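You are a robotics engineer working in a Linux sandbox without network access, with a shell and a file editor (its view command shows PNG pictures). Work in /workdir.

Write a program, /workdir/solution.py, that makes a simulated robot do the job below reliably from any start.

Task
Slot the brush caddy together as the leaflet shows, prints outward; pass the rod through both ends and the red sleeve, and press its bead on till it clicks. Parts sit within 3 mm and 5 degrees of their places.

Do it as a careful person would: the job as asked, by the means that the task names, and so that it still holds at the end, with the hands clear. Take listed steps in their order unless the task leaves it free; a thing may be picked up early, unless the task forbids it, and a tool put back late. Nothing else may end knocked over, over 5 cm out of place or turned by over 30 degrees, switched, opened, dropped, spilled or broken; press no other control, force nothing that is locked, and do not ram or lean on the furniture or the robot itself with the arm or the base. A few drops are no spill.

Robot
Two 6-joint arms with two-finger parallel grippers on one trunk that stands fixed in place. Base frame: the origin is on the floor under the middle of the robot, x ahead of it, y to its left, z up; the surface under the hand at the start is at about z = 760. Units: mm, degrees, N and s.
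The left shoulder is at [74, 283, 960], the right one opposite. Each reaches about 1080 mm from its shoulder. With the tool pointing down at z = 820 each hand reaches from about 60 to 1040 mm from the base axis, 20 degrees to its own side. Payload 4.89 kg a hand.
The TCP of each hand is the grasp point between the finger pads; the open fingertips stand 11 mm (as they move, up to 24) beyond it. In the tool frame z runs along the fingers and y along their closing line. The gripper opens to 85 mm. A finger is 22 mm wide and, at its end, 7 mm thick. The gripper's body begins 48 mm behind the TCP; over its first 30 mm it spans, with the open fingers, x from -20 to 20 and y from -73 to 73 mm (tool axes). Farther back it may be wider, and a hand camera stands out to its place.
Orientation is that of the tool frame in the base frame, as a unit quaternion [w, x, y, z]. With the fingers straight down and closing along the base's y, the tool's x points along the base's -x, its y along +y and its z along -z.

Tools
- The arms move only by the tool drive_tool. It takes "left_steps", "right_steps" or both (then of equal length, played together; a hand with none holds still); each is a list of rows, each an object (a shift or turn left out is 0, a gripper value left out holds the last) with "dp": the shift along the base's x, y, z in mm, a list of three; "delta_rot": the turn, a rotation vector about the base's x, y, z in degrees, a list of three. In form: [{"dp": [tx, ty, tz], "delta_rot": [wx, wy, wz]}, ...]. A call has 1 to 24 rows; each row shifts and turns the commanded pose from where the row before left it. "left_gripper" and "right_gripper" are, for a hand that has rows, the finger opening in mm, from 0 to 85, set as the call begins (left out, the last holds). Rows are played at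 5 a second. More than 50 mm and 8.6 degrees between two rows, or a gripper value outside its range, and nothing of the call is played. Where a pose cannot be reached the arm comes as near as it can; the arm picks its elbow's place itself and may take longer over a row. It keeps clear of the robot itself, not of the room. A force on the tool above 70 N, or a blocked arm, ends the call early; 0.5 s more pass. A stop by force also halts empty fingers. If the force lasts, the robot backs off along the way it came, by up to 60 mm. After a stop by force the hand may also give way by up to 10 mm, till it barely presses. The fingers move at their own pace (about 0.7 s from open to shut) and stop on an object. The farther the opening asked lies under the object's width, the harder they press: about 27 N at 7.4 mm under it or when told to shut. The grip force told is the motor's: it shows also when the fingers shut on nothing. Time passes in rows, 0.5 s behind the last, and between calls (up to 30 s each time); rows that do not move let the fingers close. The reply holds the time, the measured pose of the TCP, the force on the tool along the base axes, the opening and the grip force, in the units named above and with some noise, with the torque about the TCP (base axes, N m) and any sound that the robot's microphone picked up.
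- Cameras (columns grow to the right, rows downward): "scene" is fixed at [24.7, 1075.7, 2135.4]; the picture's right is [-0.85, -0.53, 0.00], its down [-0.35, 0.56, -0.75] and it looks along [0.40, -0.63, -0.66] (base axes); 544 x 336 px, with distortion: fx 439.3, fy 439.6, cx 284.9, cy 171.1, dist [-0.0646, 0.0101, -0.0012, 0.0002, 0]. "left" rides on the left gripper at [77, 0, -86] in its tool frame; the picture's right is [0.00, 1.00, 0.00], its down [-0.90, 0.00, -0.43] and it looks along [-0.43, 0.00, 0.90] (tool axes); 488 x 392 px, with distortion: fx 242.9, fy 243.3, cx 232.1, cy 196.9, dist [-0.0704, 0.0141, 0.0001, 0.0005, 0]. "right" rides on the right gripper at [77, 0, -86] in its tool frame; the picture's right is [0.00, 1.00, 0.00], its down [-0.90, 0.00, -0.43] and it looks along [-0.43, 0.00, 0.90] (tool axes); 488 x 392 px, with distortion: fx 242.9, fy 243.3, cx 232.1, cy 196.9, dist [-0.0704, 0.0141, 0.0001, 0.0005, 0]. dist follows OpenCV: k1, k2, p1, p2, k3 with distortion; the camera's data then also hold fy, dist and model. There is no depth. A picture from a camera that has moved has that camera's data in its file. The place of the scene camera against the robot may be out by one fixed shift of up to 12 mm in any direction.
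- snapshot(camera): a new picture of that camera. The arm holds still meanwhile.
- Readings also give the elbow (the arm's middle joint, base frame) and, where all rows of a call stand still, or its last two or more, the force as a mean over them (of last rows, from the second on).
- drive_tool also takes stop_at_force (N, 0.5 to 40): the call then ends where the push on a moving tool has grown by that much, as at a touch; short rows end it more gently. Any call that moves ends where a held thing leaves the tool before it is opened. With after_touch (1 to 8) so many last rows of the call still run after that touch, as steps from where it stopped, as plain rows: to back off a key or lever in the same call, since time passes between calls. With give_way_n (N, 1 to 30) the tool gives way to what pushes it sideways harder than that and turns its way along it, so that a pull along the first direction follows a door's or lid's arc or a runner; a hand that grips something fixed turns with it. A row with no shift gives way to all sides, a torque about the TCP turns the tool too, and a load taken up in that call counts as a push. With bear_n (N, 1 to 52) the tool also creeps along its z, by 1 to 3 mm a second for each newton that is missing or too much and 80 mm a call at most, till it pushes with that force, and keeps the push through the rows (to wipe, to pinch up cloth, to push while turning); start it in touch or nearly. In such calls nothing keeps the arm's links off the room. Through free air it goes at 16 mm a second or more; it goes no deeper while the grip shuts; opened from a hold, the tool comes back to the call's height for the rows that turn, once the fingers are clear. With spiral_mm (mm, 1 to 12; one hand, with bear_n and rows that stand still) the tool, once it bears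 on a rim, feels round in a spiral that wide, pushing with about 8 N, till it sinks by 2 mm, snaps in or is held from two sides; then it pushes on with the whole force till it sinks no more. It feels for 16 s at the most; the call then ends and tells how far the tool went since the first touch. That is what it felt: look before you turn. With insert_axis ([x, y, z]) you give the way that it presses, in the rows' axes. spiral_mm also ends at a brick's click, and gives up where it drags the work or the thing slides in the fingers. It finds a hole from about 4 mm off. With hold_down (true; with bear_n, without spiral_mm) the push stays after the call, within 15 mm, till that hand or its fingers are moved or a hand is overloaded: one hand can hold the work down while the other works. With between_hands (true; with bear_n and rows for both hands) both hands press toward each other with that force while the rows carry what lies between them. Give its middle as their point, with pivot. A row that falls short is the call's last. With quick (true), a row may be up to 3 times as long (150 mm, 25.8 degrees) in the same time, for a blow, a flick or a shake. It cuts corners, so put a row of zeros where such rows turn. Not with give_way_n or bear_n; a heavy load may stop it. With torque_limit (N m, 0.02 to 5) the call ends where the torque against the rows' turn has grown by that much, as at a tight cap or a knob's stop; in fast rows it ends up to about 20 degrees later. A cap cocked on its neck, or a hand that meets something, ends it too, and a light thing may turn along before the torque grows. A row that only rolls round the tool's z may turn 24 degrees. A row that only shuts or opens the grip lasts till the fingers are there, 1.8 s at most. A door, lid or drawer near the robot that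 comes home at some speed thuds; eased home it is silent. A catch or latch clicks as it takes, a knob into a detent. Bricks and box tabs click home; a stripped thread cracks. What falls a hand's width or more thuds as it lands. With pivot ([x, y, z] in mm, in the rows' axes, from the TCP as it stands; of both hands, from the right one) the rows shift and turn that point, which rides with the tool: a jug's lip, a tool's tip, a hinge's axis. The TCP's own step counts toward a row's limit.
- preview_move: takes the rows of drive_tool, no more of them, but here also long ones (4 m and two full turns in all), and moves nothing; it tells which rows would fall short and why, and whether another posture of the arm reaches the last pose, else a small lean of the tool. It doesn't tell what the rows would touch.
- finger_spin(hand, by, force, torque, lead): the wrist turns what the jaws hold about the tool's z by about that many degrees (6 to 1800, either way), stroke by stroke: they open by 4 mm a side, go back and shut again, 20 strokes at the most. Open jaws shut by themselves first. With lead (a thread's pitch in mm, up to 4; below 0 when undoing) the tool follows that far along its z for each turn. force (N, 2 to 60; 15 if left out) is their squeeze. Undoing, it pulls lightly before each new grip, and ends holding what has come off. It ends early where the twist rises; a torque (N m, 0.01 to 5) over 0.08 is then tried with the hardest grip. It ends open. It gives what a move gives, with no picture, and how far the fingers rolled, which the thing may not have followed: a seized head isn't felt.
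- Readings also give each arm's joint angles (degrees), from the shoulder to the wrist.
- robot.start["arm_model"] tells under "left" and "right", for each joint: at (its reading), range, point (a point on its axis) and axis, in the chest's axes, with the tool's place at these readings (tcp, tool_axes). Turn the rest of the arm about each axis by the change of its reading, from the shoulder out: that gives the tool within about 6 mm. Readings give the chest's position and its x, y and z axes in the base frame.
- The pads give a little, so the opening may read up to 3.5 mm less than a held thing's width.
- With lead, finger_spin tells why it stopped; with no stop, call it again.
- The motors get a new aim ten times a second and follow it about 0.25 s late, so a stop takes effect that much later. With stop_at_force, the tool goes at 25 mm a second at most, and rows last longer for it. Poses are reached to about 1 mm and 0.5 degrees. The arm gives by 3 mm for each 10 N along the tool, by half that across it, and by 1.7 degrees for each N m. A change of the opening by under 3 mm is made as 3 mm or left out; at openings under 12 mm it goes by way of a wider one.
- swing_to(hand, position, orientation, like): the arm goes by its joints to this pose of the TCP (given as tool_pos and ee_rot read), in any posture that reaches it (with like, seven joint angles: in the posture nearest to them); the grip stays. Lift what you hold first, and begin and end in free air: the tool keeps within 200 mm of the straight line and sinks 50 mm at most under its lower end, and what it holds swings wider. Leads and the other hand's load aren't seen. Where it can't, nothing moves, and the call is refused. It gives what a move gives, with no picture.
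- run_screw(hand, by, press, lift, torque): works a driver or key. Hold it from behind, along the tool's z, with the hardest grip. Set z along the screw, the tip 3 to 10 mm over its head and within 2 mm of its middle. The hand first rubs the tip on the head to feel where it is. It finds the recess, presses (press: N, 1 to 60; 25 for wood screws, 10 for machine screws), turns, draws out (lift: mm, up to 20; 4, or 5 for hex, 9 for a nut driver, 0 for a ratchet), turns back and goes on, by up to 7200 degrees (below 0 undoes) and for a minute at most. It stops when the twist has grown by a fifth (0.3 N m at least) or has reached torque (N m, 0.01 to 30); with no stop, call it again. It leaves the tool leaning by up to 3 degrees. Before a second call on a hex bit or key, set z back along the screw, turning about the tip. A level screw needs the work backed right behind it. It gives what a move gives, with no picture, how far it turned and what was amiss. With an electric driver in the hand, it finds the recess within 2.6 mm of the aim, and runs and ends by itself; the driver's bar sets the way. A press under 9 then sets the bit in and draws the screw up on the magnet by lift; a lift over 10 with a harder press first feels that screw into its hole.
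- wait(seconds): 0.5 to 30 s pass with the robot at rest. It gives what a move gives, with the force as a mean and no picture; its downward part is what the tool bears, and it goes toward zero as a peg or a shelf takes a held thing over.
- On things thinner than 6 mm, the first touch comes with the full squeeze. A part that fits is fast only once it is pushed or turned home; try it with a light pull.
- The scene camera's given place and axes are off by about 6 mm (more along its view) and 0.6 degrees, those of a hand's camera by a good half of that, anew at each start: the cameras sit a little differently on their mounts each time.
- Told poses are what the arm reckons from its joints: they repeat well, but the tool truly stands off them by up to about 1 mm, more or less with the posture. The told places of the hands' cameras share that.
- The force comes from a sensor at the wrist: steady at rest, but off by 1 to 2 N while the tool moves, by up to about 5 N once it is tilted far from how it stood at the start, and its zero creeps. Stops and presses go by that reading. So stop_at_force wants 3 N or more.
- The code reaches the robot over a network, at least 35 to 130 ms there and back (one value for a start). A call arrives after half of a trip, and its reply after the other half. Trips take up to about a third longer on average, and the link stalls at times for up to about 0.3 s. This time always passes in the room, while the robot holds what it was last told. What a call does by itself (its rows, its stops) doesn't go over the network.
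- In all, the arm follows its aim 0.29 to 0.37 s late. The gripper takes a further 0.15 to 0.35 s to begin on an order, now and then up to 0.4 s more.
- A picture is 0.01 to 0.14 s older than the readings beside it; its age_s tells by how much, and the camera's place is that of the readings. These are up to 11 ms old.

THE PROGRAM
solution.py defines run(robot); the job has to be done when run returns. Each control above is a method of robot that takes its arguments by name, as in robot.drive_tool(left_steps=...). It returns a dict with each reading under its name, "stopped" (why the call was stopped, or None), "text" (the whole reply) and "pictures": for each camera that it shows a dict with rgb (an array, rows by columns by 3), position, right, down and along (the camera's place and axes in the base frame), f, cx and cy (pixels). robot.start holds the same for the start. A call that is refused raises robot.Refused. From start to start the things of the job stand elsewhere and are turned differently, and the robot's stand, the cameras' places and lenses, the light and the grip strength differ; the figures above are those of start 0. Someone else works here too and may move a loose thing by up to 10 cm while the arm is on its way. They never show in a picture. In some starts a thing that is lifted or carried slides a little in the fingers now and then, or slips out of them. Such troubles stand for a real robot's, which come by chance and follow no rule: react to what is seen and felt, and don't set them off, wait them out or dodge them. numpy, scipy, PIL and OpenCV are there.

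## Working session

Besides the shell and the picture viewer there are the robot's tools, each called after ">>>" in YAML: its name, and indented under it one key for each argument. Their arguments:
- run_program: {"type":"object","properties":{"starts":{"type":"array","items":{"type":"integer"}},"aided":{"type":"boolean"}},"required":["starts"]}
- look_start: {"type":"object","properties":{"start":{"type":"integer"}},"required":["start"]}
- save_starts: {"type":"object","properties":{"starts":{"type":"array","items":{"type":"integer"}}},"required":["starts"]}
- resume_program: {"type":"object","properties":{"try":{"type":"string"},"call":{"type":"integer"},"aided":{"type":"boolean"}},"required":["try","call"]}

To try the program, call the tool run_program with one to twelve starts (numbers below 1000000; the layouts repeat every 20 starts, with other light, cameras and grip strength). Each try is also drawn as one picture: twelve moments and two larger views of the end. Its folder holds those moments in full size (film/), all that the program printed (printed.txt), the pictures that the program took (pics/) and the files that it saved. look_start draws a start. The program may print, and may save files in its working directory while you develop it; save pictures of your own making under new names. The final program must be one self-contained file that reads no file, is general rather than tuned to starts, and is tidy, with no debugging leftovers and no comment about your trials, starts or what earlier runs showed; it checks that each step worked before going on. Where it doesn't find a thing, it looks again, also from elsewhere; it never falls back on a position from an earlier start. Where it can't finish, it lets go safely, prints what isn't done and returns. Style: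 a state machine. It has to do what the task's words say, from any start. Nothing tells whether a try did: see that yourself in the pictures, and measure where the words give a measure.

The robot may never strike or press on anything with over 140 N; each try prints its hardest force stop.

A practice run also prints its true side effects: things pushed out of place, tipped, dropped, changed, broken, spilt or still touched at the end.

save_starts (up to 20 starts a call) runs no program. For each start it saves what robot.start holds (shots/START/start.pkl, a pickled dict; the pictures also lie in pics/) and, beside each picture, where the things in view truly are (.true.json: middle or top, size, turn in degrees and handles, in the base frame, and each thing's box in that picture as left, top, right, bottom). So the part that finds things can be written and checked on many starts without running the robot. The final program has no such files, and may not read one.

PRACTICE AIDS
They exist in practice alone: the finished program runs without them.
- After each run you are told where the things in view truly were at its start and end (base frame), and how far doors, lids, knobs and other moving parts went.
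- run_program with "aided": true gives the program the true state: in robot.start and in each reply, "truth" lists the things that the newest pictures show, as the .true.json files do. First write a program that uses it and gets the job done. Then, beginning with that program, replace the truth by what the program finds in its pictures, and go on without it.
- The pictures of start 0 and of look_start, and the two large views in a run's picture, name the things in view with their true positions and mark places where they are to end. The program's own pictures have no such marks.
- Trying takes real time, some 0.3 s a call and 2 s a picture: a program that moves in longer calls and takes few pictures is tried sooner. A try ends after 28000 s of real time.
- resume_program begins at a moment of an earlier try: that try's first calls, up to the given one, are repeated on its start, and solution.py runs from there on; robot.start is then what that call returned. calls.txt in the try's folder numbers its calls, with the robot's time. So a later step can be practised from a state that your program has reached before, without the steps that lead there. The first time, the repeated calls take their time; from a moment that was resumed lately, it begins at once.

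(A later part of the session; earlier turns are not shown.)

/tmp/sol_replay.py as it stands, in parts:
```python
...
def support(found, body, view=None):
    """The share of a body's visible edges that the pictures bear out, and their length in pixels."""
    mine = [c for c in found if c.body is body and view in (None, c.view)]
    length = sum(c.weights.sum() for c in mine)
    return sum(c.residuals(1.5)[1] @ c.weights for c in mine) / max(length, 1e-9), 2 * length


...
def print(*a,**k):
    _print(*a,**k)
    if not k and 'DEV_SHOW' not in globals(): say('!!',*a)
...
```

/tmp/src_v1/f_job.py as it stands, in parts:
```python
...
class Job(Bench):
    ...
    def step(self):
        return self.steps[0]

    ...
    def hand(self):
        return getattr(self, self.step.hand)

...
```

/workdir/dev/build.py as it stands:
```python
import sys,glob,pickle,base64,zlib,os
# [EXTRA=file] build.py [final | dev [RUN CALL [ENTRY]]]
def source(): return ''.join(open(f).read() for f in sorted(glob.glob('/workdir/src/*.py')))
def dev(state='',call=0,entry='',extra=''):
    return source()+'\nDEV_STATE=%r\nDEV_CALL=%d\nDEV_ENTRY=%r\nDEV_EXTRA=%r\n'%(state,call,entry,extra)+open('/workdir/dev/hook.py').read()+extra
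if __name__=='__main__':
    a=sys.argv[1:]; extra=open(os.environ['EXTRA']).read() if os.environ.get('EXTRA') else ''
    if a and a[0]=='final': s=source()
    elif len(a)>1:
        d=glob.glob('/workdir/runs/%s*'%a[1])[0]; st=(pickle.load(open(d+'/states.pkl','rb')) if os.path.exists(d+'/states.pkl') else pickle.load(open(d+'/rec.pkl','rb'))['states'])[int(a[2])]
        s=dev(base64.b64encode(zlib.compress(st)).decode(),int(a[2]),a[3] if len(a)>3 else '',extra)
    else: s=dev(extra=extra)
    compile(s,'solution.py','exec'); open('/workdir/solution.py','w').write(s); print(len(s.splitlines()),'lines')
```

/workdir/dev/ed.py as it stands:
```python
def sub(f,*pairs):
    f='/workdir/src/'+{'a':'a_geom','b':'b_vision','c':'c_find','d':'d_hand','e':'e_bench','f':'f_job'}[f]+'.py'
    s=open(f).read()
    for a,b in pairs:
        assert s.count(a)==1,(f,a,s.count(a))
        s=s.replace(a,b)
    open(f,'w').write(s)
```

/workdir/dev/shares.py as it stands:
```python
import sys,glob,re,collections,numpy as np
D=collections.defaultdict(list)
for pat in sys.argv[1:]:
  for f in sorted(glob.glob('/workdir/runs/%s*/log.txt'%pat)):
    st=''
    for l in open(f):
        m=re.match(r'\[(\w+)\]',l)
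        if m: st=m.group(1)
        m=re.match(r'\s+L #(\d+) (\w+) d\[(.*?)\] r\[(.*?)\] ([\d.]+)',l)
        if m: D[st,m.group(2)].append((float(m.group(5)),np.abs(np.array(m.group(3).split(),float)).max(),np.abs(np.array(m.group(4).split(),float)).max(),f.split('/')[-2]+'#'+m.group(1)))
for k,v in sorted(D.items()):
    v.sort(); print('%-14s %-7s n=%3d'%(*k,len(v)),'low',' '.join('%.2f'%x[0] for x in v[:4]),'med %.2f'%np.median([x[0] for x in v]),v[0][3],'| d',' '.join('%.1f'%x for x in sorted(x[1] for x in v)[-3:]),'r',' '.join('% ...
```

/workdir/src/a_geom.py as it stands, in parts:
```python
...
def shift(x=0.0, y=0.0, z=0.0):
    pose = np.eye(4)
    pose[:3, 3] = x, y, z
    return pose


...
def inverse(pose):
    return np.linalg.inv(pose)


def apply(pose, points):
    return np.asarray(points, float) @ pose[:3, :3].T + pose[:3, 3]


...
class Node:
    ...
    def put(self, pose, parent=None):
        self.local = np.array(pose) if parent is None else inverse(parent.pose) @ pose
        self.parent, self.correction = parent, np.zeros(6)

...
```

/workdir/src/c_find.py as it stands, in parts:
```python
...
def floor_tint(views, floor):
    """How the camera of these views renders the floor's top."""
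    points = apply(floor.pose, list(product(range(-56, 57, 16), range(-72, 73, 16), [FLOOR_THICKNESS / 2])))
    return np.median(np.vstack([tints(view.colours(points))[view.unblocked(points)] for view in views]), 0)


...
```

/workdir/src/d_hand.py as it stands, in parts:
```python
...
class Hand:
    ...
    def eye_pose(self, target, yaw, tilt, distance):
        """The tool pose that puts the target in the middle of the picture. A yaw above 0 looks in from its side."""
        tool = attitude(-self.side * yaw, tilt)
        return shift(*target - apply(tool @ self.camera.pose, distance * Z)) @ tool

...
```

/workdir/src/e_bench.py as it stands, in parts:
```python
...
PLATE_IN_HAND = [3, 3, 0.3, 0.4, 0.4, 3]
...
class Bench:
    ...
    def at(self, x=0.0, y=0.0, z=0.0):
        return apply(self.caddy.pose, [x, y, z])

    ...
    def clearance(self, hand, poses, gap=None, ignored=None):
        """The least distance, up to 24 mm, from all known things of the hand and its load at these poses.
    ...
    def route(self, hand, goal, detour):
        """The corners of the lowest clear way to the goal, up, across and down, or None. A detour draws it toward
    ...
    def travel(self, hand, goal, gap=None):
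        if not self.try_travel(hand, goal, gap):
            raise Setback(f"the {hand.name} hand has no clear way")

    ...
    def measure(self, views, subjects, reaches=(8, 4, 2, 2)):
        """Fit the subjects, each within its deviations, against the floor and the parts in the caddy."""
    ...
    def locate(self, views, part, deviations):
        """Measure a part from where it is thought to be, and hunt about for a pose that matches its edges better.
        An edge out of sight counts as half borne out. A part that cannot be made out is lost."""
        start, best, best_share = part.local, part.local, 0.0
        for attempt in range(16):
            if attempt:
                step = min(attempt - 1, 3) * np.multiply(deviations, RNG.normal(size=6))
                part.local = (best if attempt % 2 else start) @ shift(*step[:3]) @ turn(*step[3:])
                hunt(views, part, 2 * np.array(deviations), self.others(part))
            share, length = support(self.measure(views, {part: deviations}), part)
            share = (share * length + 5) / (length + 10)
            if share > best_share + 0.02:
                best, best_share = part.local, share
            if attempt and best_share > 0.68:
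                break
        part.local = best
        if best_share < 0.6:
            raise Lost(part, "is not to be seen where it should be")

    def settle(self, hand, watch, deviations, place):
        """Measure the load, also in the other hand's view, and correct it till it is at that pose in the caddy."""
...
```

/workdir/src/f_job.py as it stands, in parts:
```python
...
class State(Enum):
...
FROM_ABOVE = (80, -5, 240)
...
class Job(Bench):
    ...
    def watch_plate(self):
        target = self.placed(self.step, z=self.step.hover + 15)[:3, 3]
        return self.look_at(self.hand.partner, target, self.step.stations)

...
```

```bash
cd /workdir; python dev/shares.py 024 | cut -c1-220 | tail -40; grep -h -A2 "^\[check_plate\].*short" runs/024*/log.txt | grep " L " | cut -c1-120; grep -h -A2 "^\[check_rod" runs/024*/log.txt | grep " L " | cut -c1-140; grep -h "^      rod d\|M1.*rod d" runs/024*/log.txt | cut -c1-120
```

```text
check_plate    end     n= 12 low 0.74 0.75 0.75 0.75 med 0.79 024_start26#120 | d 0.9 1.1 1.2 r 0.3 0.3 0.3
check_plate    long    n=  6 low 0.76 0.78 0.78 0.82 med 0.80 024_start31#181 | d 0.4 0.4 0.6 r 0.2 0.4 0.9
check_plate    short   n= 19 low 0.80 0.81 0.81 0.82 med 0.86 024_start31#308 | d 0.8 1.6 2.8 r 1.7 2.7 5.0
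check_plate    side    n= 12 low 0.89 0.89 0.91 0.92 med 0.94 024_start26#211 | d 0.5 0.6 0.8 r 0.4 0.4 0.5
check_rod      rod     n=  6 low 0.80 0.81 0.84 0.85 med 0.84 024_start31#419 | d 0.5 0.6 2.2 r 0.1 0.1 0.6
check_rod      sleeve  n=  6 low 0.93 0.94 0.94 0.95 med 0.94 024_start31#419 | d 0.9 1.1 1.3 r 0.1 0.2 0.4
hold_sleeve    sleeve  n= 12 low 0.71 0.73 0.78 0.80 med 0.83 024_start31#367 | d 0.5 0.7 0.8 r 0.3 0.3 0.4
line_up_plate  end     n= 24 low 0.72 0.72 0.73 0.73 med 0.78 024_start26#112 | d 1.6 1.8 1.8 r 0.6 0.7 0.8
line_up_plate  long    n= 12 low 0.65 0.65 0.70 0.70 med 0.74 024_start26#173 | d 0.8 0.8 0.8 r 0.5 0.5 0.5
line_up_plate  short   n= 36 low 0.84 0.85 0.85 0.85 med 0.88 024_start26#297 | d 1.5 2.8 3.4 r 0.7 0.9 1.4
line_up_plate  side    n= 24 low 0.88 0.88 0.89 0.89 med 0.93 024_start31#202 | d 1.2 1.6 1.9 r 1.0 1.0 1.2
offer_bead     bead    n= 12 low 0.80 0.82 0.85 0.85 med 0.86 024_start31#440 | d 1.1 1.1 1.2 r 1.1 1.3 6.4
pick           bead    n=  6 low 0.78 0.83 0.88 0.89 med 0.89 024_start31#425 | d 0.7 0.7 0.9 r 0.2 0.2 1.7
pick           end     n= 12 low 0.88 0.91 0.92 0.92 med 0.95 024_start26#126 | d 0.9 1.0 1.0 r 0.3 0.5 1.0
pick           long    n=  6 low 0.91 0.91 0.92 0.94 med 0.93 024_start40#160 | d 0.6 0.8 0.9 r 0.6 0.8 1.1
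pick           rod     n=  6 low 0.82 0.83 0.84 0.84 med 0.84 024_start26#375 | d 1.5 1.6 2.0 r 0.2 0.6 0.8
pick           short   n= 18 low 0.85 0.86 0.86 0.86 med 0.90 024_start31#314 | d 1.5 2.9 3.0 r 1.0 1.4 1.6
pick           side    n= 12 low 0.93 0.93 0.93 0.93 med 0.95 024_start26#218 | d 1.1 1.3 1.6 r 1.1 1.1 1.3
pick           sleeve  n=  6 low 0.67 0.70 0.72 0.76 med 0.74 024_start31#355 | d 0.8 0.8 1.0 r 0.2 0.2 0.3
push_rod       rod     n=  6 low 0.86 0.92 0.93 0.93 med 0.93 024_start31#401 | d 0.7 1.0 1.0 r 0.7 1.9 2.3
push_rod       sleeve  n=  6 low 0.69 0.84 0.84 0.90 med 0.87 024_start26#400 | d 0.1 0.2 0.3 r 0.2 0.9 0.9
thread_rod     rod     n= 12 low 0.70 0.70 0.72 0.72 med 0.73 024_start29#389 | d 0.6 0.6 0.7 r 0.2 0.3 0.4
thread_rod     sleeve  n=  6 low 0.76 0.85 0.86 0.91 med 0.89 024_start26#384 | d 0.6 0.9 1.0 r 0.2 0.3 0.4
   L #279 short d[ 0.3 -0.2  0.3] r[ 0.2 -0.2  0.3] 0.84  (M62 0.81/133 0.89/245 0.81/202 | M63 0.81/133 0.89/245 0.81/2
   L #313 short d[-0.1 -0.4  0.1] r[ 0.1 -0.1 -0. ] 0.82  (M70 0.78/195 0.92/153 0.80/300 | M71 0.78/195 0.92/153 0.80/3
   L #347 short d[ 0.4 -0.1 -0.5] r[ 0.   0.  -0.1] 0.81  (M78 0.79/135 0.99/36 0.81/302 | M79 0.79/135 0.99/36 0.81/302
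   L #279 short d[ 0.7 -0.2  0.1] r[ 0.1 -0.3  0.2] 0.85  (M48 0.83/131 0.87/245 0.85/215 | M49 0.84/131 0.87/245 0.85/2
   L #313 short d[ 0.5 -0.4  0.1] r[ 0.2 -0.1  0. ] 0.85  (M56 0.83/193 0.94/192 0.82/300 | M57 0.83/193 0.94/191 0.82/3
   L #347 short d[-0.2 -0.1 -0.4] r[-0.  -0.2 -0.1] 0.83  (M64 0.83/128 0.97/36 0.81/302 | M65 0.83/128 0.97/36 0.82/302
   L #274 short d[-0.   0.1  0.4] r[0.3 0.5 0.2] 0.81  (M62 0.77/121 0.84/247 | M63 0.77/121 0.84/247)
   L #308 short d[ 0.  -0.2 -0.6] r[ 0.3 -0.2 -0.1] 0.80  (M70 0.76/188 0.89/213 0.76/300 | M71 0.75/188 0.89/213 0.76/3
   L #338 short d[-0.7  2.8 -0.1] r[-0.1 -0.1 -5. ] 0.86  (M78 0.83/123 0.94/39 | M79 0.88/130 0.89/39)
   L #348 short d[-0.8  1.6 -0.2] r[ 0.8 -0.1 -2.7] 0.88  (M80 0.87/115 0.95/39 | M81 0.90/115 0.91/39)
   L #274 short d[ 0.  -0.   0.3] r[0.3 0.1 0.3] 0.87  (M48 0.94/122 0.85/246 | M49 0.94/121 0.85/246)
   L #308 short d[ 0.1 -0.1 -0.2] r[0.2 0.  0.1] 0.91  (M56 0.93/188 0.89/155 0.91/299 | M57 0.93/188 0.89/155 0.91/299)
   L #338 short d[-0.4  0.8 -0.5] r[ 0.7  0.1 -1.7] 0.94  (M64 0.97/123 0.96/34 | M65 0.97/122 0.96/36)
   L #274 short d[ 0.7 -0.2  0.2] r[ 0.3 -0.   0.2] 0.90  (M48 0.97/122 0.88/245 | M49 0.97/122 0.88/244)
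   L #308 short d[ 0.4 -0.3  0.2] r[ 0.1 -0.2  0.1] 0.92  (M56 0.95/187 0.90/152 0.94/300 | M57 0.95/187 0.90/152 0.94/3
   L #338 short d[ 0.3  0.5 -0. ] r[ 0.6 -0.1 -1.2] 0.95  (M64 0.98/123 0.98/36 | M65 0.98/123 0.98/36)
   L #283 short d[-0.2 -0.1 -0.4] r[ 0.3 -0.4  0.2] 0.86  (M48 0.92/123 0.83/248 0.88/219 | M49 0.92/123 0.83/248 0.88/2
   L #317 short d[ 0.  -0.3 -0.3] r[0.2 0.1 0. ] 0.88  (M56 0.92/188 0.84/214 0.89/300 | M57 0.92/188 0.84/214 0.89/300)
   L #351 short d[-0.3 -0.2 -0.2] r[ 0.1 -0.   0.1] 0.91  (M64 0.92/122 0.95/36 0.90/285 | M65 0.92/122 0.95/36 0.91/284
   L #418 rod d[ 0.1  0.3 -0.1] r[-0.1 -0.1  0. ] 0.81  (M98 0.69/55 0.92/88 | M99 0.67/53 0.93/88)
   L #418 sleeve d[ 1.3  1.  -0.3] r[-0.3  0.4  0. ] 0.94  (M100 0.92/263 0.96/286 | M101 0.92/263 0.96/285)
   L #416 rod d[-0.4  0.5 -0.2] r[-0.  -0.1  0. ] 0.85  (M84 0.81/52 0.92/88 | M85 0.80/54 0.92/88)
   L #416 sleeve d[ 0.9  0.8 -0.1] r[-0.1  0.1 -0. ] 0.94  (M86 0.93/289 0.96/286 | M87 0.93/287 0.97/286)
   L #419 rod d[-0.9  0.5 -2.2] r[ 0.1 -0.6  0. ] 0.80  (M114 0.64/46 0.86/89 | M115 0.70/44 0.88/91)
   L #419 sleeve d[1.  1.  1.1] r[-0.1  0.2  0. ] 0.93  (M116 0.92/304 0.95/286 | M117 0.92/294 0.95/285)
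   L #408 rod d[-0.1  0.4 -0. ] r[-0. -0.  0.] 0.85  (M84 0.79/54 0.90/85 | M85 0.82/52 0.91/85)
   L #408 sleeve d[0.7 0.7 0.2] r[ 0.1 -0.1  0. ] 0.96  (M86 0.97/291 0.95/292 | M87 0.97/291 0.96/291)
   L #408 rod d[-0.3  0.3 -0.6] r[ 0. -0. -0.] 0.88  (M84 0.94/54 0.90/87 | M85 0.94/54 0.90/85)
   L #408 sleeve d[ 0.5  0.5 -0.1] r[ 0. -0.  0.] 0.96  (M86 0.97/288 0.97/289 | M87 0.97/288 0.97/289)
   L #420 rod d[-0.4  0.5 -0. ] r[-0.1 -0.1 -0. ] 0.84  (M84 0.87/54 0.86/89 | M85 0.87/54 0.86/89)
   L #420 sleeve d[0.5 0.6 0.1] r[-0.  0. -0.] 0.95  (M86 0.97/291 0.94/292 | M87 0.97/291 0.94/292)
   M104 #435 rod d[0.3 0.2 0.1] r[-0.   0.1 -0. ] 0.67/52 0.84/70 | floor 0.81/899
      rod d[0.9 0.4 0.5] r[-0.  0. -0.] 0.71/29 0.79/58 0.00/0 0.91/87
      rod d[0.4 0.4 1.1] r[-0.  0.  0.] 0.51/30 0.90/50 0.00/0 0.92/86
   M120 #436 rod d[-0.1  0.2 -0.1] r[-0. -0.  0.] 0.29/36 0.82/72 | floor 0.73/897
      rod d[0.4 0.7 0.4] r[-0.  0. -0.] 0.68/36 0.86/59 0.00/0 0.93/91
      rod d[0.  0.6 0.3] r[-0.  0.  0.] 0.75/35 0.91/45 0.00/0 0.92/89
      rod d[0.1 0.7 0.2] r[-0.  0.  0.] 0.89/35 0.81/58 0.00/0 0.93/90
      rod d[0.2 0.6 1.1] r[-0.  0. -0.] 0.85/34 0.90/58 0.00/0 0.92/86
```

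View /workdir/runs/024_start37/film.png

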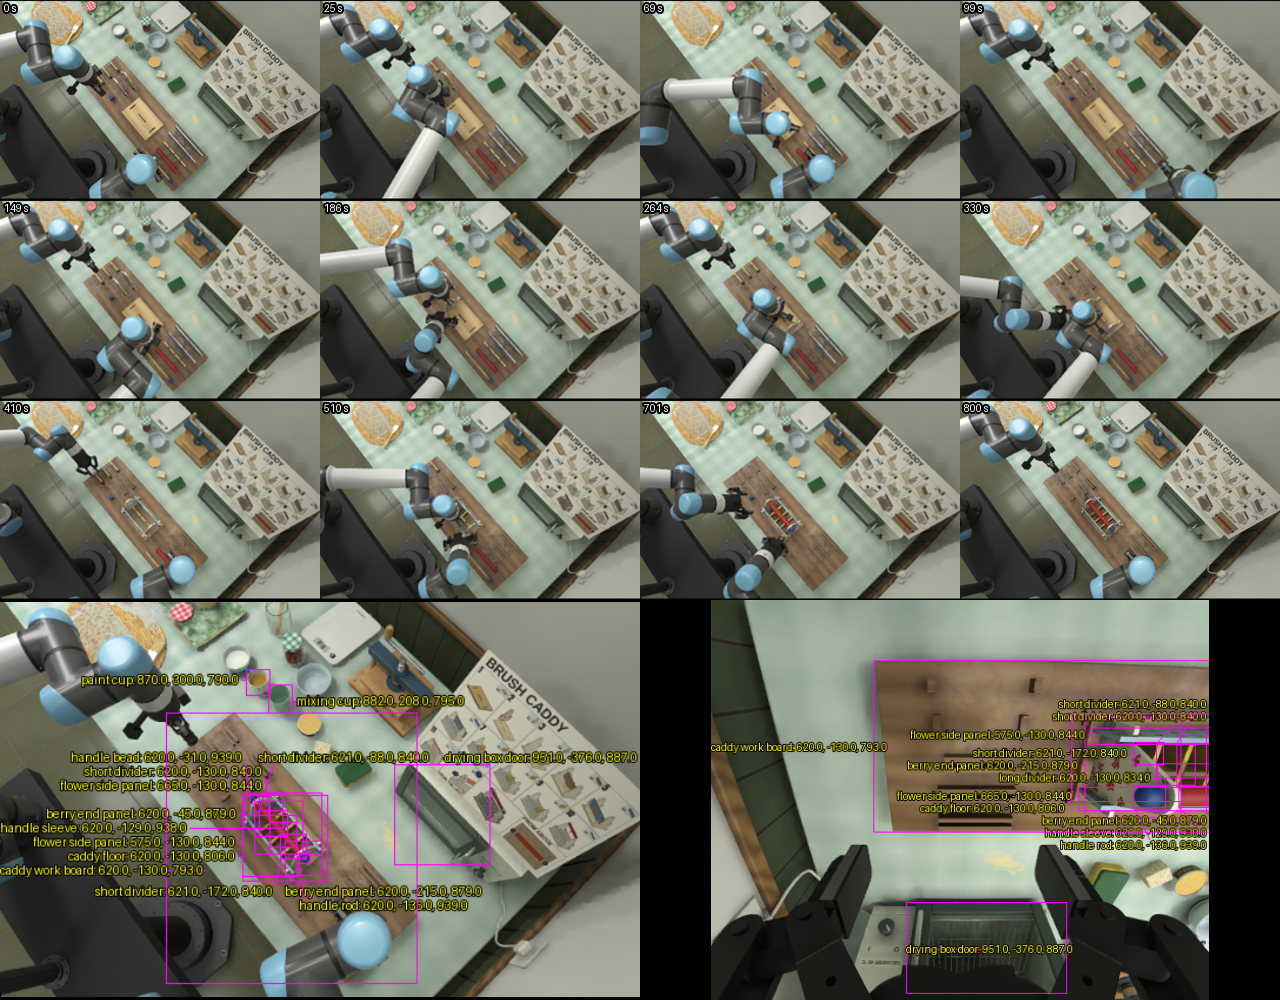

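```bash
cd /workdir && grep -A5 "^\[check_plate\].*short" runs/024_start31/log.txt | cut -c1-200 | head -30; grep -A4 "^\[line_up_plate\] long" runs/024_start26/log.txt | cut -c1-200; n=$(grep "^\[line_up_plate\] long" runs/024_start26/log.txt | sed 's/.*#\([0-9]*\).*/\1/'); OMP_NUM_THREADS=1 python dev/replay.py 024_start26 from=$n show=1 sc=2 crop=0 cols=2 | cut -c1-200
```

```text
[check_plate] left short divider #270 t=467 cpu=102
   L #274 short d[-0.   0.1  0.4] r[0.3 0.5 0.2] 0.81  (M62 0.77/121 0.84/247 | M63 0.77/121 0.84/247)
[pick] middle short divider #274 t=469 cpu=103
   L #280 short d[-2.3  3.   0.1] r[-0.1 -0.1 -1.6] 0.89  (M64 0.89/278 | M65 0.91/282)
   feel #282 left [  0.   0. -50.] 6N left 0.3 F[-0.4  0.2 -0.1]
[line_up_plate] middle short divider #285 t=492 cpu=105
--
[check_plate] middle short divider #300 t=524 cpu=111
   L #308 short d[ 0.  -0.2 -0.6] r[ 0.3 -0.2 -0.1] 0.80  (M70 0.76/188 0.89/213 0.76/300 | M71 0.75/188 0.89/213 0.76/300)
[pick] right short divider #308 t=532 cpu=114
   L #314 short d[-1.2  0.6 -0.3] r[-0.3  0.  -0. ] 0.85  (M72 0.85/303 | M73 0.86/304)
   feel #316 left [  0.4   0.  -50. ] 6N left 0.3 F[ 0.9  2.1 -1.3]
[line_up_plate] right short divider #319 t=554 cpu=116
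--
[check_plate] right short divider #334 t=588 cpu=122
   L #338 short d[-0.7  2.8 -0.1] r[-0.1 -0.1 -5. ] 0.86  (M78 0.83/123 0.94/39 | M79 0.88/130 0.89/39)
[press_plate] right short divider #338 t=590 cpu=124
   feel #342 left [ -0.  -0. -15.] 10N left -0.1 F[-0.5  1.9 -0.3]
   feel #343 left [ -0.   -0.  -23.1] 10N left 7.4 F[-0.1  2.5  0.6]
[check_plate] right short divider #344 t=600 cpu=124
   L #348 short d[-0.8  1.6 -0.2] r[ 0.8 -0.1 -2.7] 0.88  (M80 0.87/115 0.95/39 | M81 0.90/115 0.91/39)
[pick] sleeve #348 t=602 cpu=126
   feel #353 left [  -0.   -0. -105.] 10N left -0.4 F[ 0.4  1.6 -0.6]
   L #355 sleeve d[-0.2  0.8 -1. ] r[0.3 0.1 0. ] 0.67  (M82 0.67/495 | M83 0.67/495 | ..16.. | M97 0.67/494)
   feel #357 left [  0.  -0. -50.] 6N left 0.2 F[ 0.1  1.4 -0.3]
[line_up_plate] long divider #161 t=245 cpu=59
   feel #165 right [  -0.   -0. -150.] 10N left 0.0 F[ 1.3 -0.8  0.1]
   L #170 long d[ 0.6  0.2 -0. ] r[-0.3 -0.1 -0.5] 0.76  (M20 0.81/339 0.72/566 | M21 0.80/340 0.73/568)
   L #173 long d[-0.3 -0.3  0.1] r[-0.2  0.  -0.1] 0.65  (M22 0.79/343 0.55/525 | M23 0.78/340 0.56/524 | ..16.. | M37 0.67/346 0.45/513)
[insert_plate] long divider #174 t=273 cpu=69
[line_up_plate] long divider #161 t=0 cpu=1
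   feel #165 right [  -0.   -0. -150.] 10N left 0.0 F[ 1.3 -0.8  0.1]
   L #170 long d[ 0.6  0.2 -0. ] r[-0.3 -0.1 -0.5] 0.76  (M1 0.81/339 0.72/566)
END #170 t=262 cpu=4
```

View /tmp/a.png

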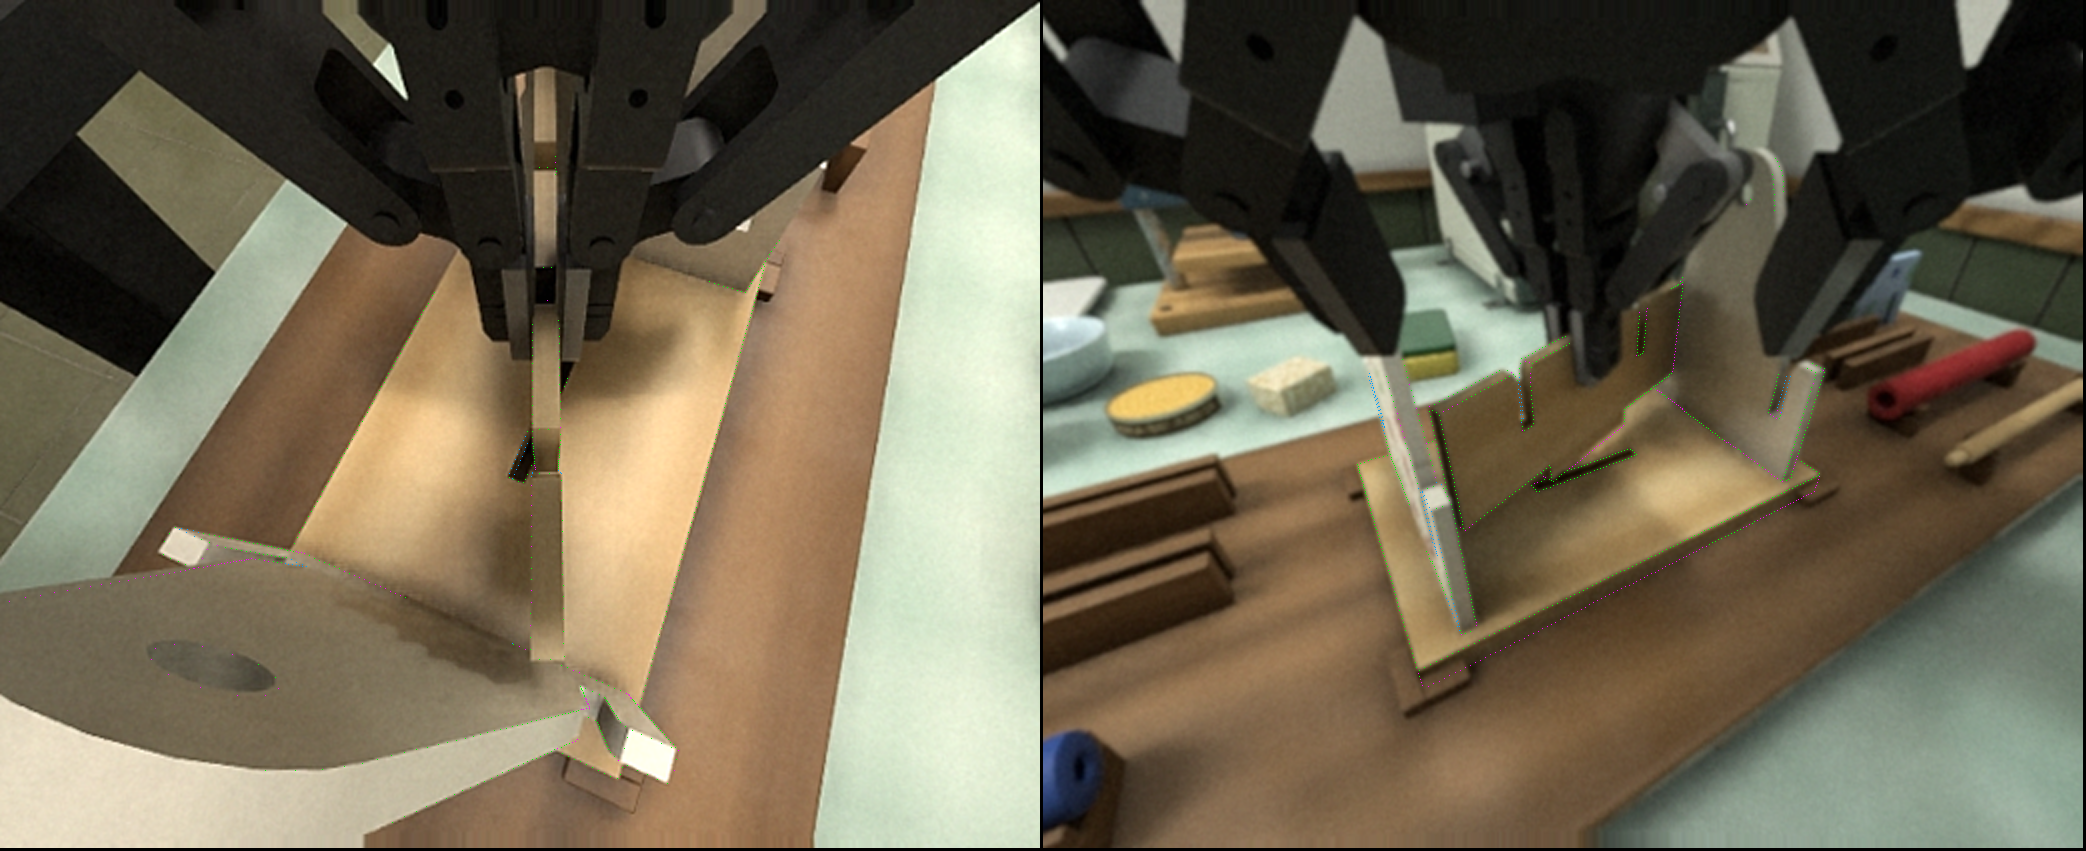

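```bash
cd /workdir && sed -i 's/        if best_share < 0.6:/        if best_share < 0.5:/' src/e_bench.py && cat > /tmp/pre.py <<'E'
_tl=Bench.try_look
def _tl2(s,hand,target,*a):
    g=hand.eye_pose(target,*a); print('look',hand.name,a,'clear %.0f'%s.clearance(hand,[g],85),'start %.0f'%s.clearance(hand,[hand.aim]),[s.route(hand,g,d) is not None for d in (0,150)])
    if a==FROM_ABOVE:
        for st in [(80,-5,240),(80,0,240),(80,10,240),(60,0,240),(60,10,240),(45,10,240),(100,10,240),(80,15,280),(80,-5,300)]:
            g=hand.eye_pose(target,*st); print('    ',st,'clear %.0f'%s.clearance(hand,[g],85),[s.route(hand,g,d) is not None for d in (0,150)])
    return _tl(s,hand,target,*a)
Bench.try_look=_tl2
E
for n in 270 334; do OMP_NUM_THREADS=1 python dev/replay.py 024_start31 from=$n stop=1 pre=/tmp/pre.py | cut -c1-200; done
```

```text
[check_plate] left short divider #270 t=0 cpu=1
look right (60, 30, 230) clear -15 start 24 [False, False]
look right (40, 30, 230) clear -22 start 24 [False, False]
look right (90, 30, 230) clear 13 start 24 [True, True]
look right (110, 30, 230) clear 24 start 24 [True, True]
look left (80, -5, 240) clear 20 start 19 [True, True]
     (80, -5, 240) clear 20 [True, True]
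     (80, 0, 240) clear 24 [False, False]
     (80, 10, 240) clear 24 [False, False]
     (60, 0, 240) clear 17 [False, False]
     (60, 10, 240) clear 15 [False, False]
     (45, 10, 240) clear 13 [True, True]
     (100, 10, 240) clear 24 [False, False]
     (80, 15, 280) clear 24 [True, True]
     (80, -5, 300) clear 24 [True, True]
   L #274 short d[-0.   0.1  0.4] r[0.3 0.5 0.2] 0.81  (M1 0.77/121 0.84/247)
END #274 t=469 cpu=46
[check_plate] right short divider #334 t=0 cpu=1
look right (60, 30, 230) clear -14 start 24 [False, False]
look right (40, 30, 230) clear -22 start 24 [False, False]
look right (90, 30, 230) clear 13 start 24 [True, True]
look right (110, 30, 230) clear 24 start 24 [True, True]
look left (80, -5, 240) clear 20 start 20 [True, True]
     (80, -5, 240) clear 20 [True, True]
     (80, 0, 240) clear 24 [True, True]
     (80, 10, 240) clear 24 [True, True]
     (60, 0, 240) clear 24 [True, True]
     (60, 10, 240) clear 24 [True, True]
     (45, 10, 240) clear 24 [True, True]
     (100, 10, 240) clear 24 [True, True]
     (80, 15, 280) clear 24 [True, True]
     (80, -5, 300) clear 24 [True, True]
   L #338 short d[-0.5  1.4 -0.4] r[ 0.5 -0.1 -2.5] 0.83  (M1 0.83/123 0.94/39)
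END #338 t=590 cpu=28
```

```bash
cd /workdir && cat > /tmp/e1.py <<'E'
from ed import sub
sub('d',('''class Lost(Setback):''','''class FloorLost(Setback):
    """The caddy's floor is not where it was taken to be."""


class Lost(Setback):'''))
sub('f',('FROM_ABOVE = (80, -5, 240)','FROM_ABOVE = (80, 0, 280)'),
('''        return state if state in (State.FIND_FLOOR, State.CALIBRATE) else State.CHOOSE
''','''        if isinstance(setback, FloorLost) and not self.done:
            return State.FIND_FLOOR
        return state if state in (State.FIND_FLOOR, State.CALIBRATE) else State.CHOOSE
'''),
('''            print("The floor is not where it seemed to be.")
            self.setbacks[self.step] += 1
            return State.FIND_FLOOR if self.setbacks[self.step] < 3 else State.LEAVE
''','''            raise FloorLost("the floor is not where it seemed to be")
'''),
('''            hand.camera.floor_tint = floor_tint(views[hand], self.floor)
        return State.SEARCH
''','''            hand.camera.floor_tint = floor_tint(views[hand], self.floor)
        return State.CHOOSE
'''),
('''        self.settle(hand, self.watch_plate(), PLATE_IN_HAND, shift(*self.dither, step.hover) @ step.place)
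''','''        watch = self.watch_plate()
        if support(self.measure([watch], {}), self.floor)[0] < 0.4:
            raise FloorLost("the floor is no longer where it was")
        self.settle(hand, watch, PLATE_IN_HAND, shift(*self.dither, step.hover) @ step.place)
'''))
E
PYTHONPATH=dev python /tmp/e1.py
cat > dev/x_fault.py <<'E'

# ---- forced faults
_F=set()
def _fault(name,stepname,act):
    f=getattr(Job,name)
    def g(self):
        if self.step.name==stepname and (name,stepname) not in _F:
            _F.add((name,stepname)); print('FAULT',name,stepname); act(self)
        return f(self)
    setattr(Job,name,g)
def _lose(self):
    self.travel(self.hand,shift(*self.at(0,150*self.hand.side,270))@self.hand.aim@shift(*-apply(inverse(self.hand.aim),[0,0,0])*0) if 0 else shift(z=60)@self.hand.aim)
    raise Lost(self.part,'is forced lost')
_fault('line_up_plate','left end',lambda s:s.caddy.put(shift(30,40,0)@s.caddy.pose))
_fault('pick','long divider',lambda s:s.part.put(shift(-12,45,0)@s.part.pose))
_fault('line_up_plate','near side',_lose)
_fault('line_up_plate','left short divider',_lose)
_fault('hold_sleeve','sleeve',_lose)
_fault('thread_rod','rod',_lose)
_fault('offer_bead','bead',_lose)
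E
cat > /tmp/pre.py <<'E'
_tl=Bench.try_look
def _tl2(s,hand,target,*a):
    g=hand.eye_pose(target,*a)
    if a==FROM_ABOVE: print('look',hand.name,a,'clear %.0f'%s.clearance(hand,[g],85),[s.route(hand,g,d) is not None for d in (0,150)])
    return _tl(s,hand,target,*a)
Bench.try_look=_tl2
E
for n in 270 334; do OMP_NUM_THREADS=1 python dev/replay.py 024_start31 from=$n stop=1 pre=/tmp/pre.py | grep look; done; OMP_NUM_THREADS=1 python dev/replay.py 024_start26 from=161 stop=2 | cut -c1-200; OMP_NUM_THREADS=1 python dev/mock.py 420 20 VERB=0 | grep -v "no view right" | tail -13; EXTRA=dev/x_fault.py python dev/build.py dev
```

```text
look left (80, 0, 280) clear 24 [True, True]
look left (80, 0, 280) clear 24 [True, True]
[line_up_plate] long divider #161 t=0 cpu=1
   feel #165 right [  -0.   -0. -150.] 10N left 0.0 F[ 1.3 -0.8  0.1]
   M1 #169  | floor 0.68/732
   L #170 long d[ 0.6  0.1 -0. ] r[-0.3 -0.1 -0.4] 0.75  (M2 0.81/345 0.72/566)
END #170 t=262 cpu=4
     grip left 6.0 [ 0. -0.  0. 90.] [ 20. 205. 131.]
     grip left 6.0 [ -0.   0.   0. -90.] [ 80. 205. 131.]
     grip right 6.0 [-5.  0.  0. 90.] [   5. -258.   56.]
     grip right 6.0 [-0.  0.  0. 90.] [  55. -260.   48.]
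     grip right 6.0 [ -0.  -0.   0. -90.] [ 105. -260.   48.]
     grip left 6.0 [-38.  -0.   0. -90.] [-40. 369.  51.]
     grip left 6.0 [  0.   0.  -0. -90.] [ 15. 362.  46.]
     grip left 6.0 [-38.   0.   0. -90.] [ 70. 369.  51.]
     grip left 22 [-25.   0.   0. -90.] [ -48. -225.   23.]
     grip right 10 [30.  0. -0. 90.] [-101. -284.   24.]
     grip left 22 [  0.   0.  -0. -90.] [-55. 205.  34.]
The caddy is together.
1949 lines
```

>>> run_program:
  starts: [41,42]

```text
start 41: the program ran to its end; ended at 564 s after 347 calls; force stops 0; side effects: none; picture: runs/025_start41/film.png
truly, at the start (base frame, mm): berry end panel middle [550.0, 225.0, 878.0], turned -90.0 degrees; berry end panel middle [490.0, 225.0, 878.0], turned -90.0 degrees; long divider middle [475.0, -240.0, 833.0], turned -90.0 degrees; flower side panel middle [575.0, -240.0, 832.0], turned -90.0 degrees; flower side panel middle [525.0, -240.0, 832.0], turned -90.0 degrees; short divider middle [540.0, 360.0, 828.0], turned -90.0 degrees; short divider middle [485.0, 360.0, 828.0], turned -90.0 degrees; short divider middle [430.0, 360.0, 828.0], turned -90.0 degrees; handle sleeve middle [422.0, -240.0, 825.0], turned 5.0 degrees; handle rod middle [369.0, -236.0, 827.0], turned 180.0 degrees; handle bead middle [415.0, 222.0, 825.0], turned 91.0 degrees; felt block middle [725.0, 155.0, 774.0], turned -55.0 degrees; wax tin middle [750.0, 245.0, 770.0], turned -90.0 degrees; mixing cup middle [732.0, 358.0, 795.0], turned -90.0 degrees; caddy floor middle [470.0, 20.0, 806.0], turned -90.0 degrees; caddy work board middle [470.0, 20.0, 793.0], turned -90.0 degrees
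truly, at the end (base frame, mm): berry end panel middle [469.0, -141.0, 823.0], turned -1.0 degrees; berry end panel middle [470.0, 103.0, 883.0], turned 178.0 degrees; long divider middle [486.0, -346.0, 811.0], turned -81.0 degrees; flower side panel middle [575.0, -240.0, 832.0], turned -90.0 degrees; flower side panel middle [524.0, -241.0, 832.0], turned -90.0 degrees; short divider middle [540.0, 360.0, 828.0], turned -90.0 degrees; short divider middle [485.0, 360.0, 828.0], turned -90.0 degrees; short divider middle [430.0, 360.0, 828.0], turned -90.0 degrees; handle sleeve middle [422.0, -240.0, 825.0], turned -29.0 degrees; handle rod middle [369.0, -236.0, 827.0], turned 180.0 degrees; handle bead middle [415.0, 222.0, 825.0], turned 91.0 degrees; caddy floor middle [473.0, 18.0, 810.0], turned -91.0 degrees; mixing cup middle [732.0, 358.0, 795.0], turned -90.0 degrees; drying box door middle [801.0, -226.0, 887.0], turned to 0.0 degrees (shut 0.0, open 110.0); caddy work board middle [470.0, 20.0, 793.0], turned -90.0 degrees; paint cup middle [720.0, 450.0, 790.0], turned -90.0 degrees
truly, parts that move: drying box door turns from 0 (shut) to 110 (open) degrees: 0 at the start, 0 to 0 on the way, 0 at the end; drying box knob turns from -35 (shut) to 35 (open) degrees: -35 at the start, -35 to -35 on the way, -35 at the end
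FAULT line_up_plate left end
Setback in LINE_UP_PLATE (left end): the floor is no longer where it was
FAULT pick long divider
Setback in LINE_UP_PLATE (long divider): the long is not to be seen where it should be
Setback in INSERT_PLATE (long divider): it does not go in
Setback in INSERT_PLATE (long divider): it does not go in
Setback in INSERT_PLATE (long divider): it does not go in
Setback in INSERT_PLATE (long divider): it does not go in
Setback in INSERT_PLATE (long divider): it does not go in
Not done: long divider, near side, far side, left short divider, middle short divider, right short divider, sleeve, rod, bead
END #347 t=564 cpu=113

start 42: the program ran to its end; ended at 1787 s after 1051 calls; force stops 0; side effects: none; picture: runs/025_start42/film.png
truly, at the start (base frame, mm): berry end panel middle [650.0, 175.0, 878.0], turned -90.0 degrees; berry end panel middle [590.0, 175.0, 878.0], turned -90.0 degrees; long divider middle [575.0, -290.0, 833.0], turned -90.0 degrees; flower side panel middle [675.0, -290.0, 832.0], turned -90.0 degrees; flower side panel middle [625.0, -290.0, 832.0], turned -90.0 degrees; short divider middle [640.0, 310.0, 828.0], turned -90.0 degrees; short divider middle [585.0, 310.0, 828.0], turned -90.0 degrees; short divider middle [530.0, 310.0, 828.0], turned -90.0 degrees; handle sleeve middle [522.0, -290.0, 825.0], turned 5.0 degrees; handle rod middle [469.0, -286.0, 827.0], turned 180.0 degrees; handle bead middle [515.0, 172.0, 825.0], turned 91.0 degrees; caddy floor middle [570.0, -30.0, 806.0], turned -90.0 degrees; caddy work board middle [570.0, -30.0, 793.0], turned -90.0 degrees; mixing cup middle [832.0, 308.0, 795.0], turned -90.0 degrees; drying box door middle [901.0, -276.0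, 887.0], turned to 0.0 degrees (shut 0.0, open 110.0); paint cup middle [820.0, 400.0, 790.0], turned -90.0 degrees
truly, at the end (base frame, mm): berry end panel middle [569.0, -114.0, 879.0], turned 0.0 degrees; berry end panel middle [570.0, 55.0, 879.0], turned 180.0 degrees; long divider middle [569.0, -30.0, 834.0], turned -90.0 degrees; flower side panel middle [614.0, -30.0, 844.0], turned 90.0 degrees; flower side panel middle [525.0, -30.0, 844.0], turned -90.0 degrees; short divider middle [569.0, -72.0, 840.0], turned 0.0 degrees; short divider middle [569.0, -30.0, 840.0], turned 0.0 degrees; short divider middle [570.0, 12.0, 840.0], turned 0.0 degrees; handle sleeve middle [569.0, -29.0, 938.0], turned 8.0 degrees; handle rod middle [569.0, -36.0, 939.0], turned 179.0 degrees; handle bead middle [571.0, 70.0, 939.0], turned 179.0 degrees; caddy floor middle [570.0, -30.0, 806.0], turned -90.0 degrees; mixing cup middle [832.0, 308.0, 795.0], turned -90.0 degrees; drying box door middle [901.0, -276.0, 887.0], turned to 0.0 degrees (shut 0.0, open 110.0); caddy work board middle [570.0, -30.0, 793.0], turned -90.0 degrees; paint cup middle [820.0, 400.0, 790.0], turned -90.0 degrees
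truly, parts that move: drying box door turns from 0 (shut) to 110 (open) degrees: 0 at the start, 0 to 0 on the way, 0 at the end; drying box knob turns from -35 (shut) to 35 (open) degrees: -35 at the start, -35 to -35 on the way, -35 at the end
FAULT line_up_plate left end
Setback in LINE_UP_PLATE (left end): the floor is no longer where it was
Setback in CALIBRATE (left end): the end slipped out of the left hand
FAULT pick long divider
Setback in LINE_UP_PLATE (long divider): the long is not to be seen where it should be
FAULT line_up_plate near side
Setback in LINE_UP_PLATE (near side): the side is forced lost
FAULT line_up_plate left short divider
Setback in LINE_UP_PLATE (left short divider): the short is forced lost
FAULT hold_sleeve sleeve
Setback in HOLD_SLEEVE (sleeve): the sleeve is forced lost
FAULT thread_rod rod
Setback in THREAD_ROD (rod): the rod is forced lost
FAULT offer_bead bead
Setback in OFFER_BEAD (bead): the bead is forced lost
The caddy is together.
END #1051 t=1787 cpu=283
```

```bash
cd /workdir && grep -A42 "FAULT pick long" runs/025_start41/log.txt | cut -c1-200; echo; grep -A22 "FAULT pick long" runs/025_start42/log.txt | cut -c1-200; grep -B3 -A12 "slipped" runs/025_start42/log.txt | cut -c1-200
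```

```text
!! FAULT pick long divider
[pick] long divider #200 t=312 cpu=63
   L #206 long d[-7.1  3.5 13.2] r[-3.7 -0.3 -5. ] 0.71  (M22 0.34/391 | M23 0.39/492 | ..12.. | M33 0.72/706)
   feel #208 right [  0.2   0.  -50. ] 6N left 0.4 F[-0.2  0.4  0. ]
[line_up_plate] long divider #211 t=333 cpu=66
   feel #215 right [  -0.   -0. -150.] 10N left 1.4 F[3.2 4.5 2.4]
   M34 #219  | floor 0.76/739
   L #220 long d[-3.2 -2.6 -1.4] r[ -0.2   1.3 -21.2] 0.53  (M35 0.30/304 0.24/532 | M36 0.61/366 0.31/454 | ..16.. | M50 0.56/370 0.40/373)
   L #223 long d[-10.5 -12.3  -0. ] r[-2.5  0.5  2.3] 0.29  (M51 0.10/54 0.27/513 | M52 0.11/105 0.30/418 | ..16.. | M66 0.01/61 0.24/545)
!! Setback in LINE_UP_PLATE (long divider): the long is not to be seen where it should be
[put_back] long divider #223 t=362 cpu=85
   feel #229 right [  -0.    -0.  -161.1] 10N left -1.1 F[0.1 0.6 0. ]
   feel #230 right [  -0.    -0.  -159.7] 4N left 135.5 F[0.  0.7 1.7]
[search] long divider #232 t=391 cpu=87
   F long 0.85 0.53 [  -6.9 -362.4   24.6] y [ 0.03 -0.15  0.99] z [-0.97  0.22  0.06]
[pick] long divider #287 t=468 cpu=98
   L #291 long d[-0.3  0.6 -0.4] r[-0.5 -0.  -0.3] 0.87  (M67 0.88/533 | M68 0.88/553)
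   feel #293 right [ -2.9   0.7 -49.9] 6N left 0.5 F[ 0.5 -0.1  0.5]
[line_up_plate] long divider #296 t=489 cpu=98
   feel #300 right [  -0.   -0. -150.] 10N left 0.3 F[-0.2  0.4  0. ]
   M69 #303  | floor 0.61/735
   L #304 long d[0.2 2.  0.3] r[-0.3  0.   0.5] 0.83  (M70 0.79/345 0.85/594 | M71 0.79/344 0.86/591)
   L #307 long d[-0.9  1.3  0.2] r[-0.4  0.  -0.3] 0.78  (M72 0.74/334 0.81/518 | M73 0.70/366 0.82/524)
[insert_plate] long divider #308 t=513 cpu=104
   feel #309 right [ -0.  -0. -17.] 7N left 13.6 F[-0.4  2.5 -1.1]
!! Setback in INSERT_PLATE (long divider): it does not go in
[line_up_plate] long divider #310 t=515 cpu=104
   M74 #313  | floor 0.59/748
   L #314 long d[-0.1 -0.1  0.1] r[-0.2  0.  -0. ] 0.80  (M75 0.76/337 0.83/536 | M76 0.74/347 0.83/538)
[insert_plate] long divider #315 t=519 cpu=105
   feel #316 right [ -0.  -0. -17.] 7N left 12.9 F[ 0.1  0.5 -0.4]
!! Setback in INSERT_PLATE (long divider): it does not go in
[line_up_plate] long divider #317 t=522 cpu=105
   M77 #320  | floor 0.63/746
   L #321 long d[-0.2 -0.6  0.1] r[-0.1 -0.1  0.1] 0.79  (M78 0.72/340 0.84/538 | M79 0.69/368 0.85/538)
[insert_plate] long divider #322 t=525 cpu=106
   feel #323 right [ -0.  -0. -17.] 7N left 8.5 F[0.5 1.3 0.7]
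!! Setback in INSERT_PLATE (long divider): it does not go in
[line_up_plate] long divider #324 t=528 cpu=106
   M80 #327  | floor 0.63/753
   L #328 long d[0.1 0.1 0. ] r[-0.1 -0.   0.1] 0.77  (M81 0.70/370 0.82/547 | M82 0.69/371 0.82/547)
[insert_plate] long divider #329 t=532 cpu=107
   feel #330 right [ -0.  -0. -17.] 7N left 13.4 F[-0.5  1.7  0.3]

!! FAULT pick long divider
[pick] long divider #309 t=505 cpu=95
   L #315 long d[-2.8  1.  13.7] r[-3.3  0.1  0.9] 0.69  (M26 0.20/568 | M27 0.46/724 | ..14.. | M39 0.69/699)
   feel #317 right [ -0.2   0.  -50. ] 6N left -0.1 F[0.1 0.  0.3]
[line_up_plate] long divider #320 t=526 cpu=98
   feel #324 right [  -0.   -0. -150.] 10N left 2.2 F[3.3 4.6 4.2]
   M40 #328  | floor 0.74/744
   L #329 long d[-3.1 -0.9  0.2] r[ -2.9   1.7 -19.8] 0.47  (M41 0.29/361 0.17/552 | M42 0.56/426 0.29/443 | ..16.. | M56 0.64/699 0.23/493)
!! Setback in LINE_UP_PLATE (long divider): the long is not to be seen where it should be
[put_back] long divider #329 t=544 cpu=108
   feel #334 right [  -0.    -0.  -157.9] 4N left 123.8 F[-0.1  0.4  0.8]
[search] long divider #336 t=568 cpu=109
   F long 0.82 0.63 [   7.  -277.9   21. ] y [0. 0. 1.] z [ 1. -0. -0.]
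[pick] long divider #391 t=648 cpu=120
   L #395 long d[0.1 1.2 0.2] r[-0.6 -0.1 -0.5] 0.92  (M57 0.93/564 | M58 0.92/566)
   feel #397 right [ -0.1   0.  -50. ] 6N left 0.1 F[-0.1 -0.3  0.5]
[line_up_plate] long divider #400 t=671 cpu=121
   feel #404 right [  -0.   -0. -150.] 10N left 0.2 F[-0.6 -0.1  0.5]
   M59 #407  | floor 0.72/732
   L #408 long d[ 0.1 -0.8 -0.4] r[-0.5  0.1  0.4] 0.82  (M60 0.87/375 0.79/582 | M61 0.86/401 0.79/582)
   L #411 long d[-0.7 -0.7  0.3] r[-0.6  0.   0.1] 0.69  (M62 0.75/397 0.59/522 | M63 0.77/405 0.59/522 | ..14.. | M75 0.77/607 0.60/520)
[insert_plate] long divider #412 t=700 cpu=133
   feel #413 right [ -0.  -0. -17.] 7N left 0.5 F[ 1.1 -0.4  2. ]
[find_floor] left end #111 t=192 cpu=60
[calibrate] left end #114 t=200 cpu=60
   #142 stopped: stopped in row 15 (left hand): the held thing left the tool; the commanded pose is now the measured one
!! Setback in CALIBRATE (left end): the end slipped out of the left hand
[calibrate] left end #142 t=240 cpu=63
   M5 #179 node d[ 1.  -0.7 -0.2] r[-0.1  0.1  0. ] 
      node d[-0.2 -0.4  0.6] r[-0.   0.  -0.1] 
      node d[ 0.  -0.3  0.5] r[ 0.   0.  -0.1]  | floor 0.87/6650
[search] left end #179 t=295 cpu=67
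   F end 0.75 [ 12.9 171.1  19.2] y [0.53 0.82 0.22] z [ 0.17  0.16 -0.97]
[pick] left end #231 t=370 cpu=80
   feel #236 left [ -0.  -0. -45.] 10N left -0.4 F[0.2 0.  0.1]
   L #237 end d[0.1 0.1 0.1] r[-0.2  0.2 -0.3] 0.76  (M6 0.76/1216 | M7 0.76/1217)
   feel #239 left [  2.3  -1.6 -49.9] 6N left 0.0 F[-0.1  0.3 -0.1]
[hand_over] left end #242 t=398 cpu=81
   #243 right hand would fall short: row 5 (row 5: joint 6 at its end (1 is at the shoulder); short by 25.0 mm and 15.0 degrees; another posture of the arm re
```

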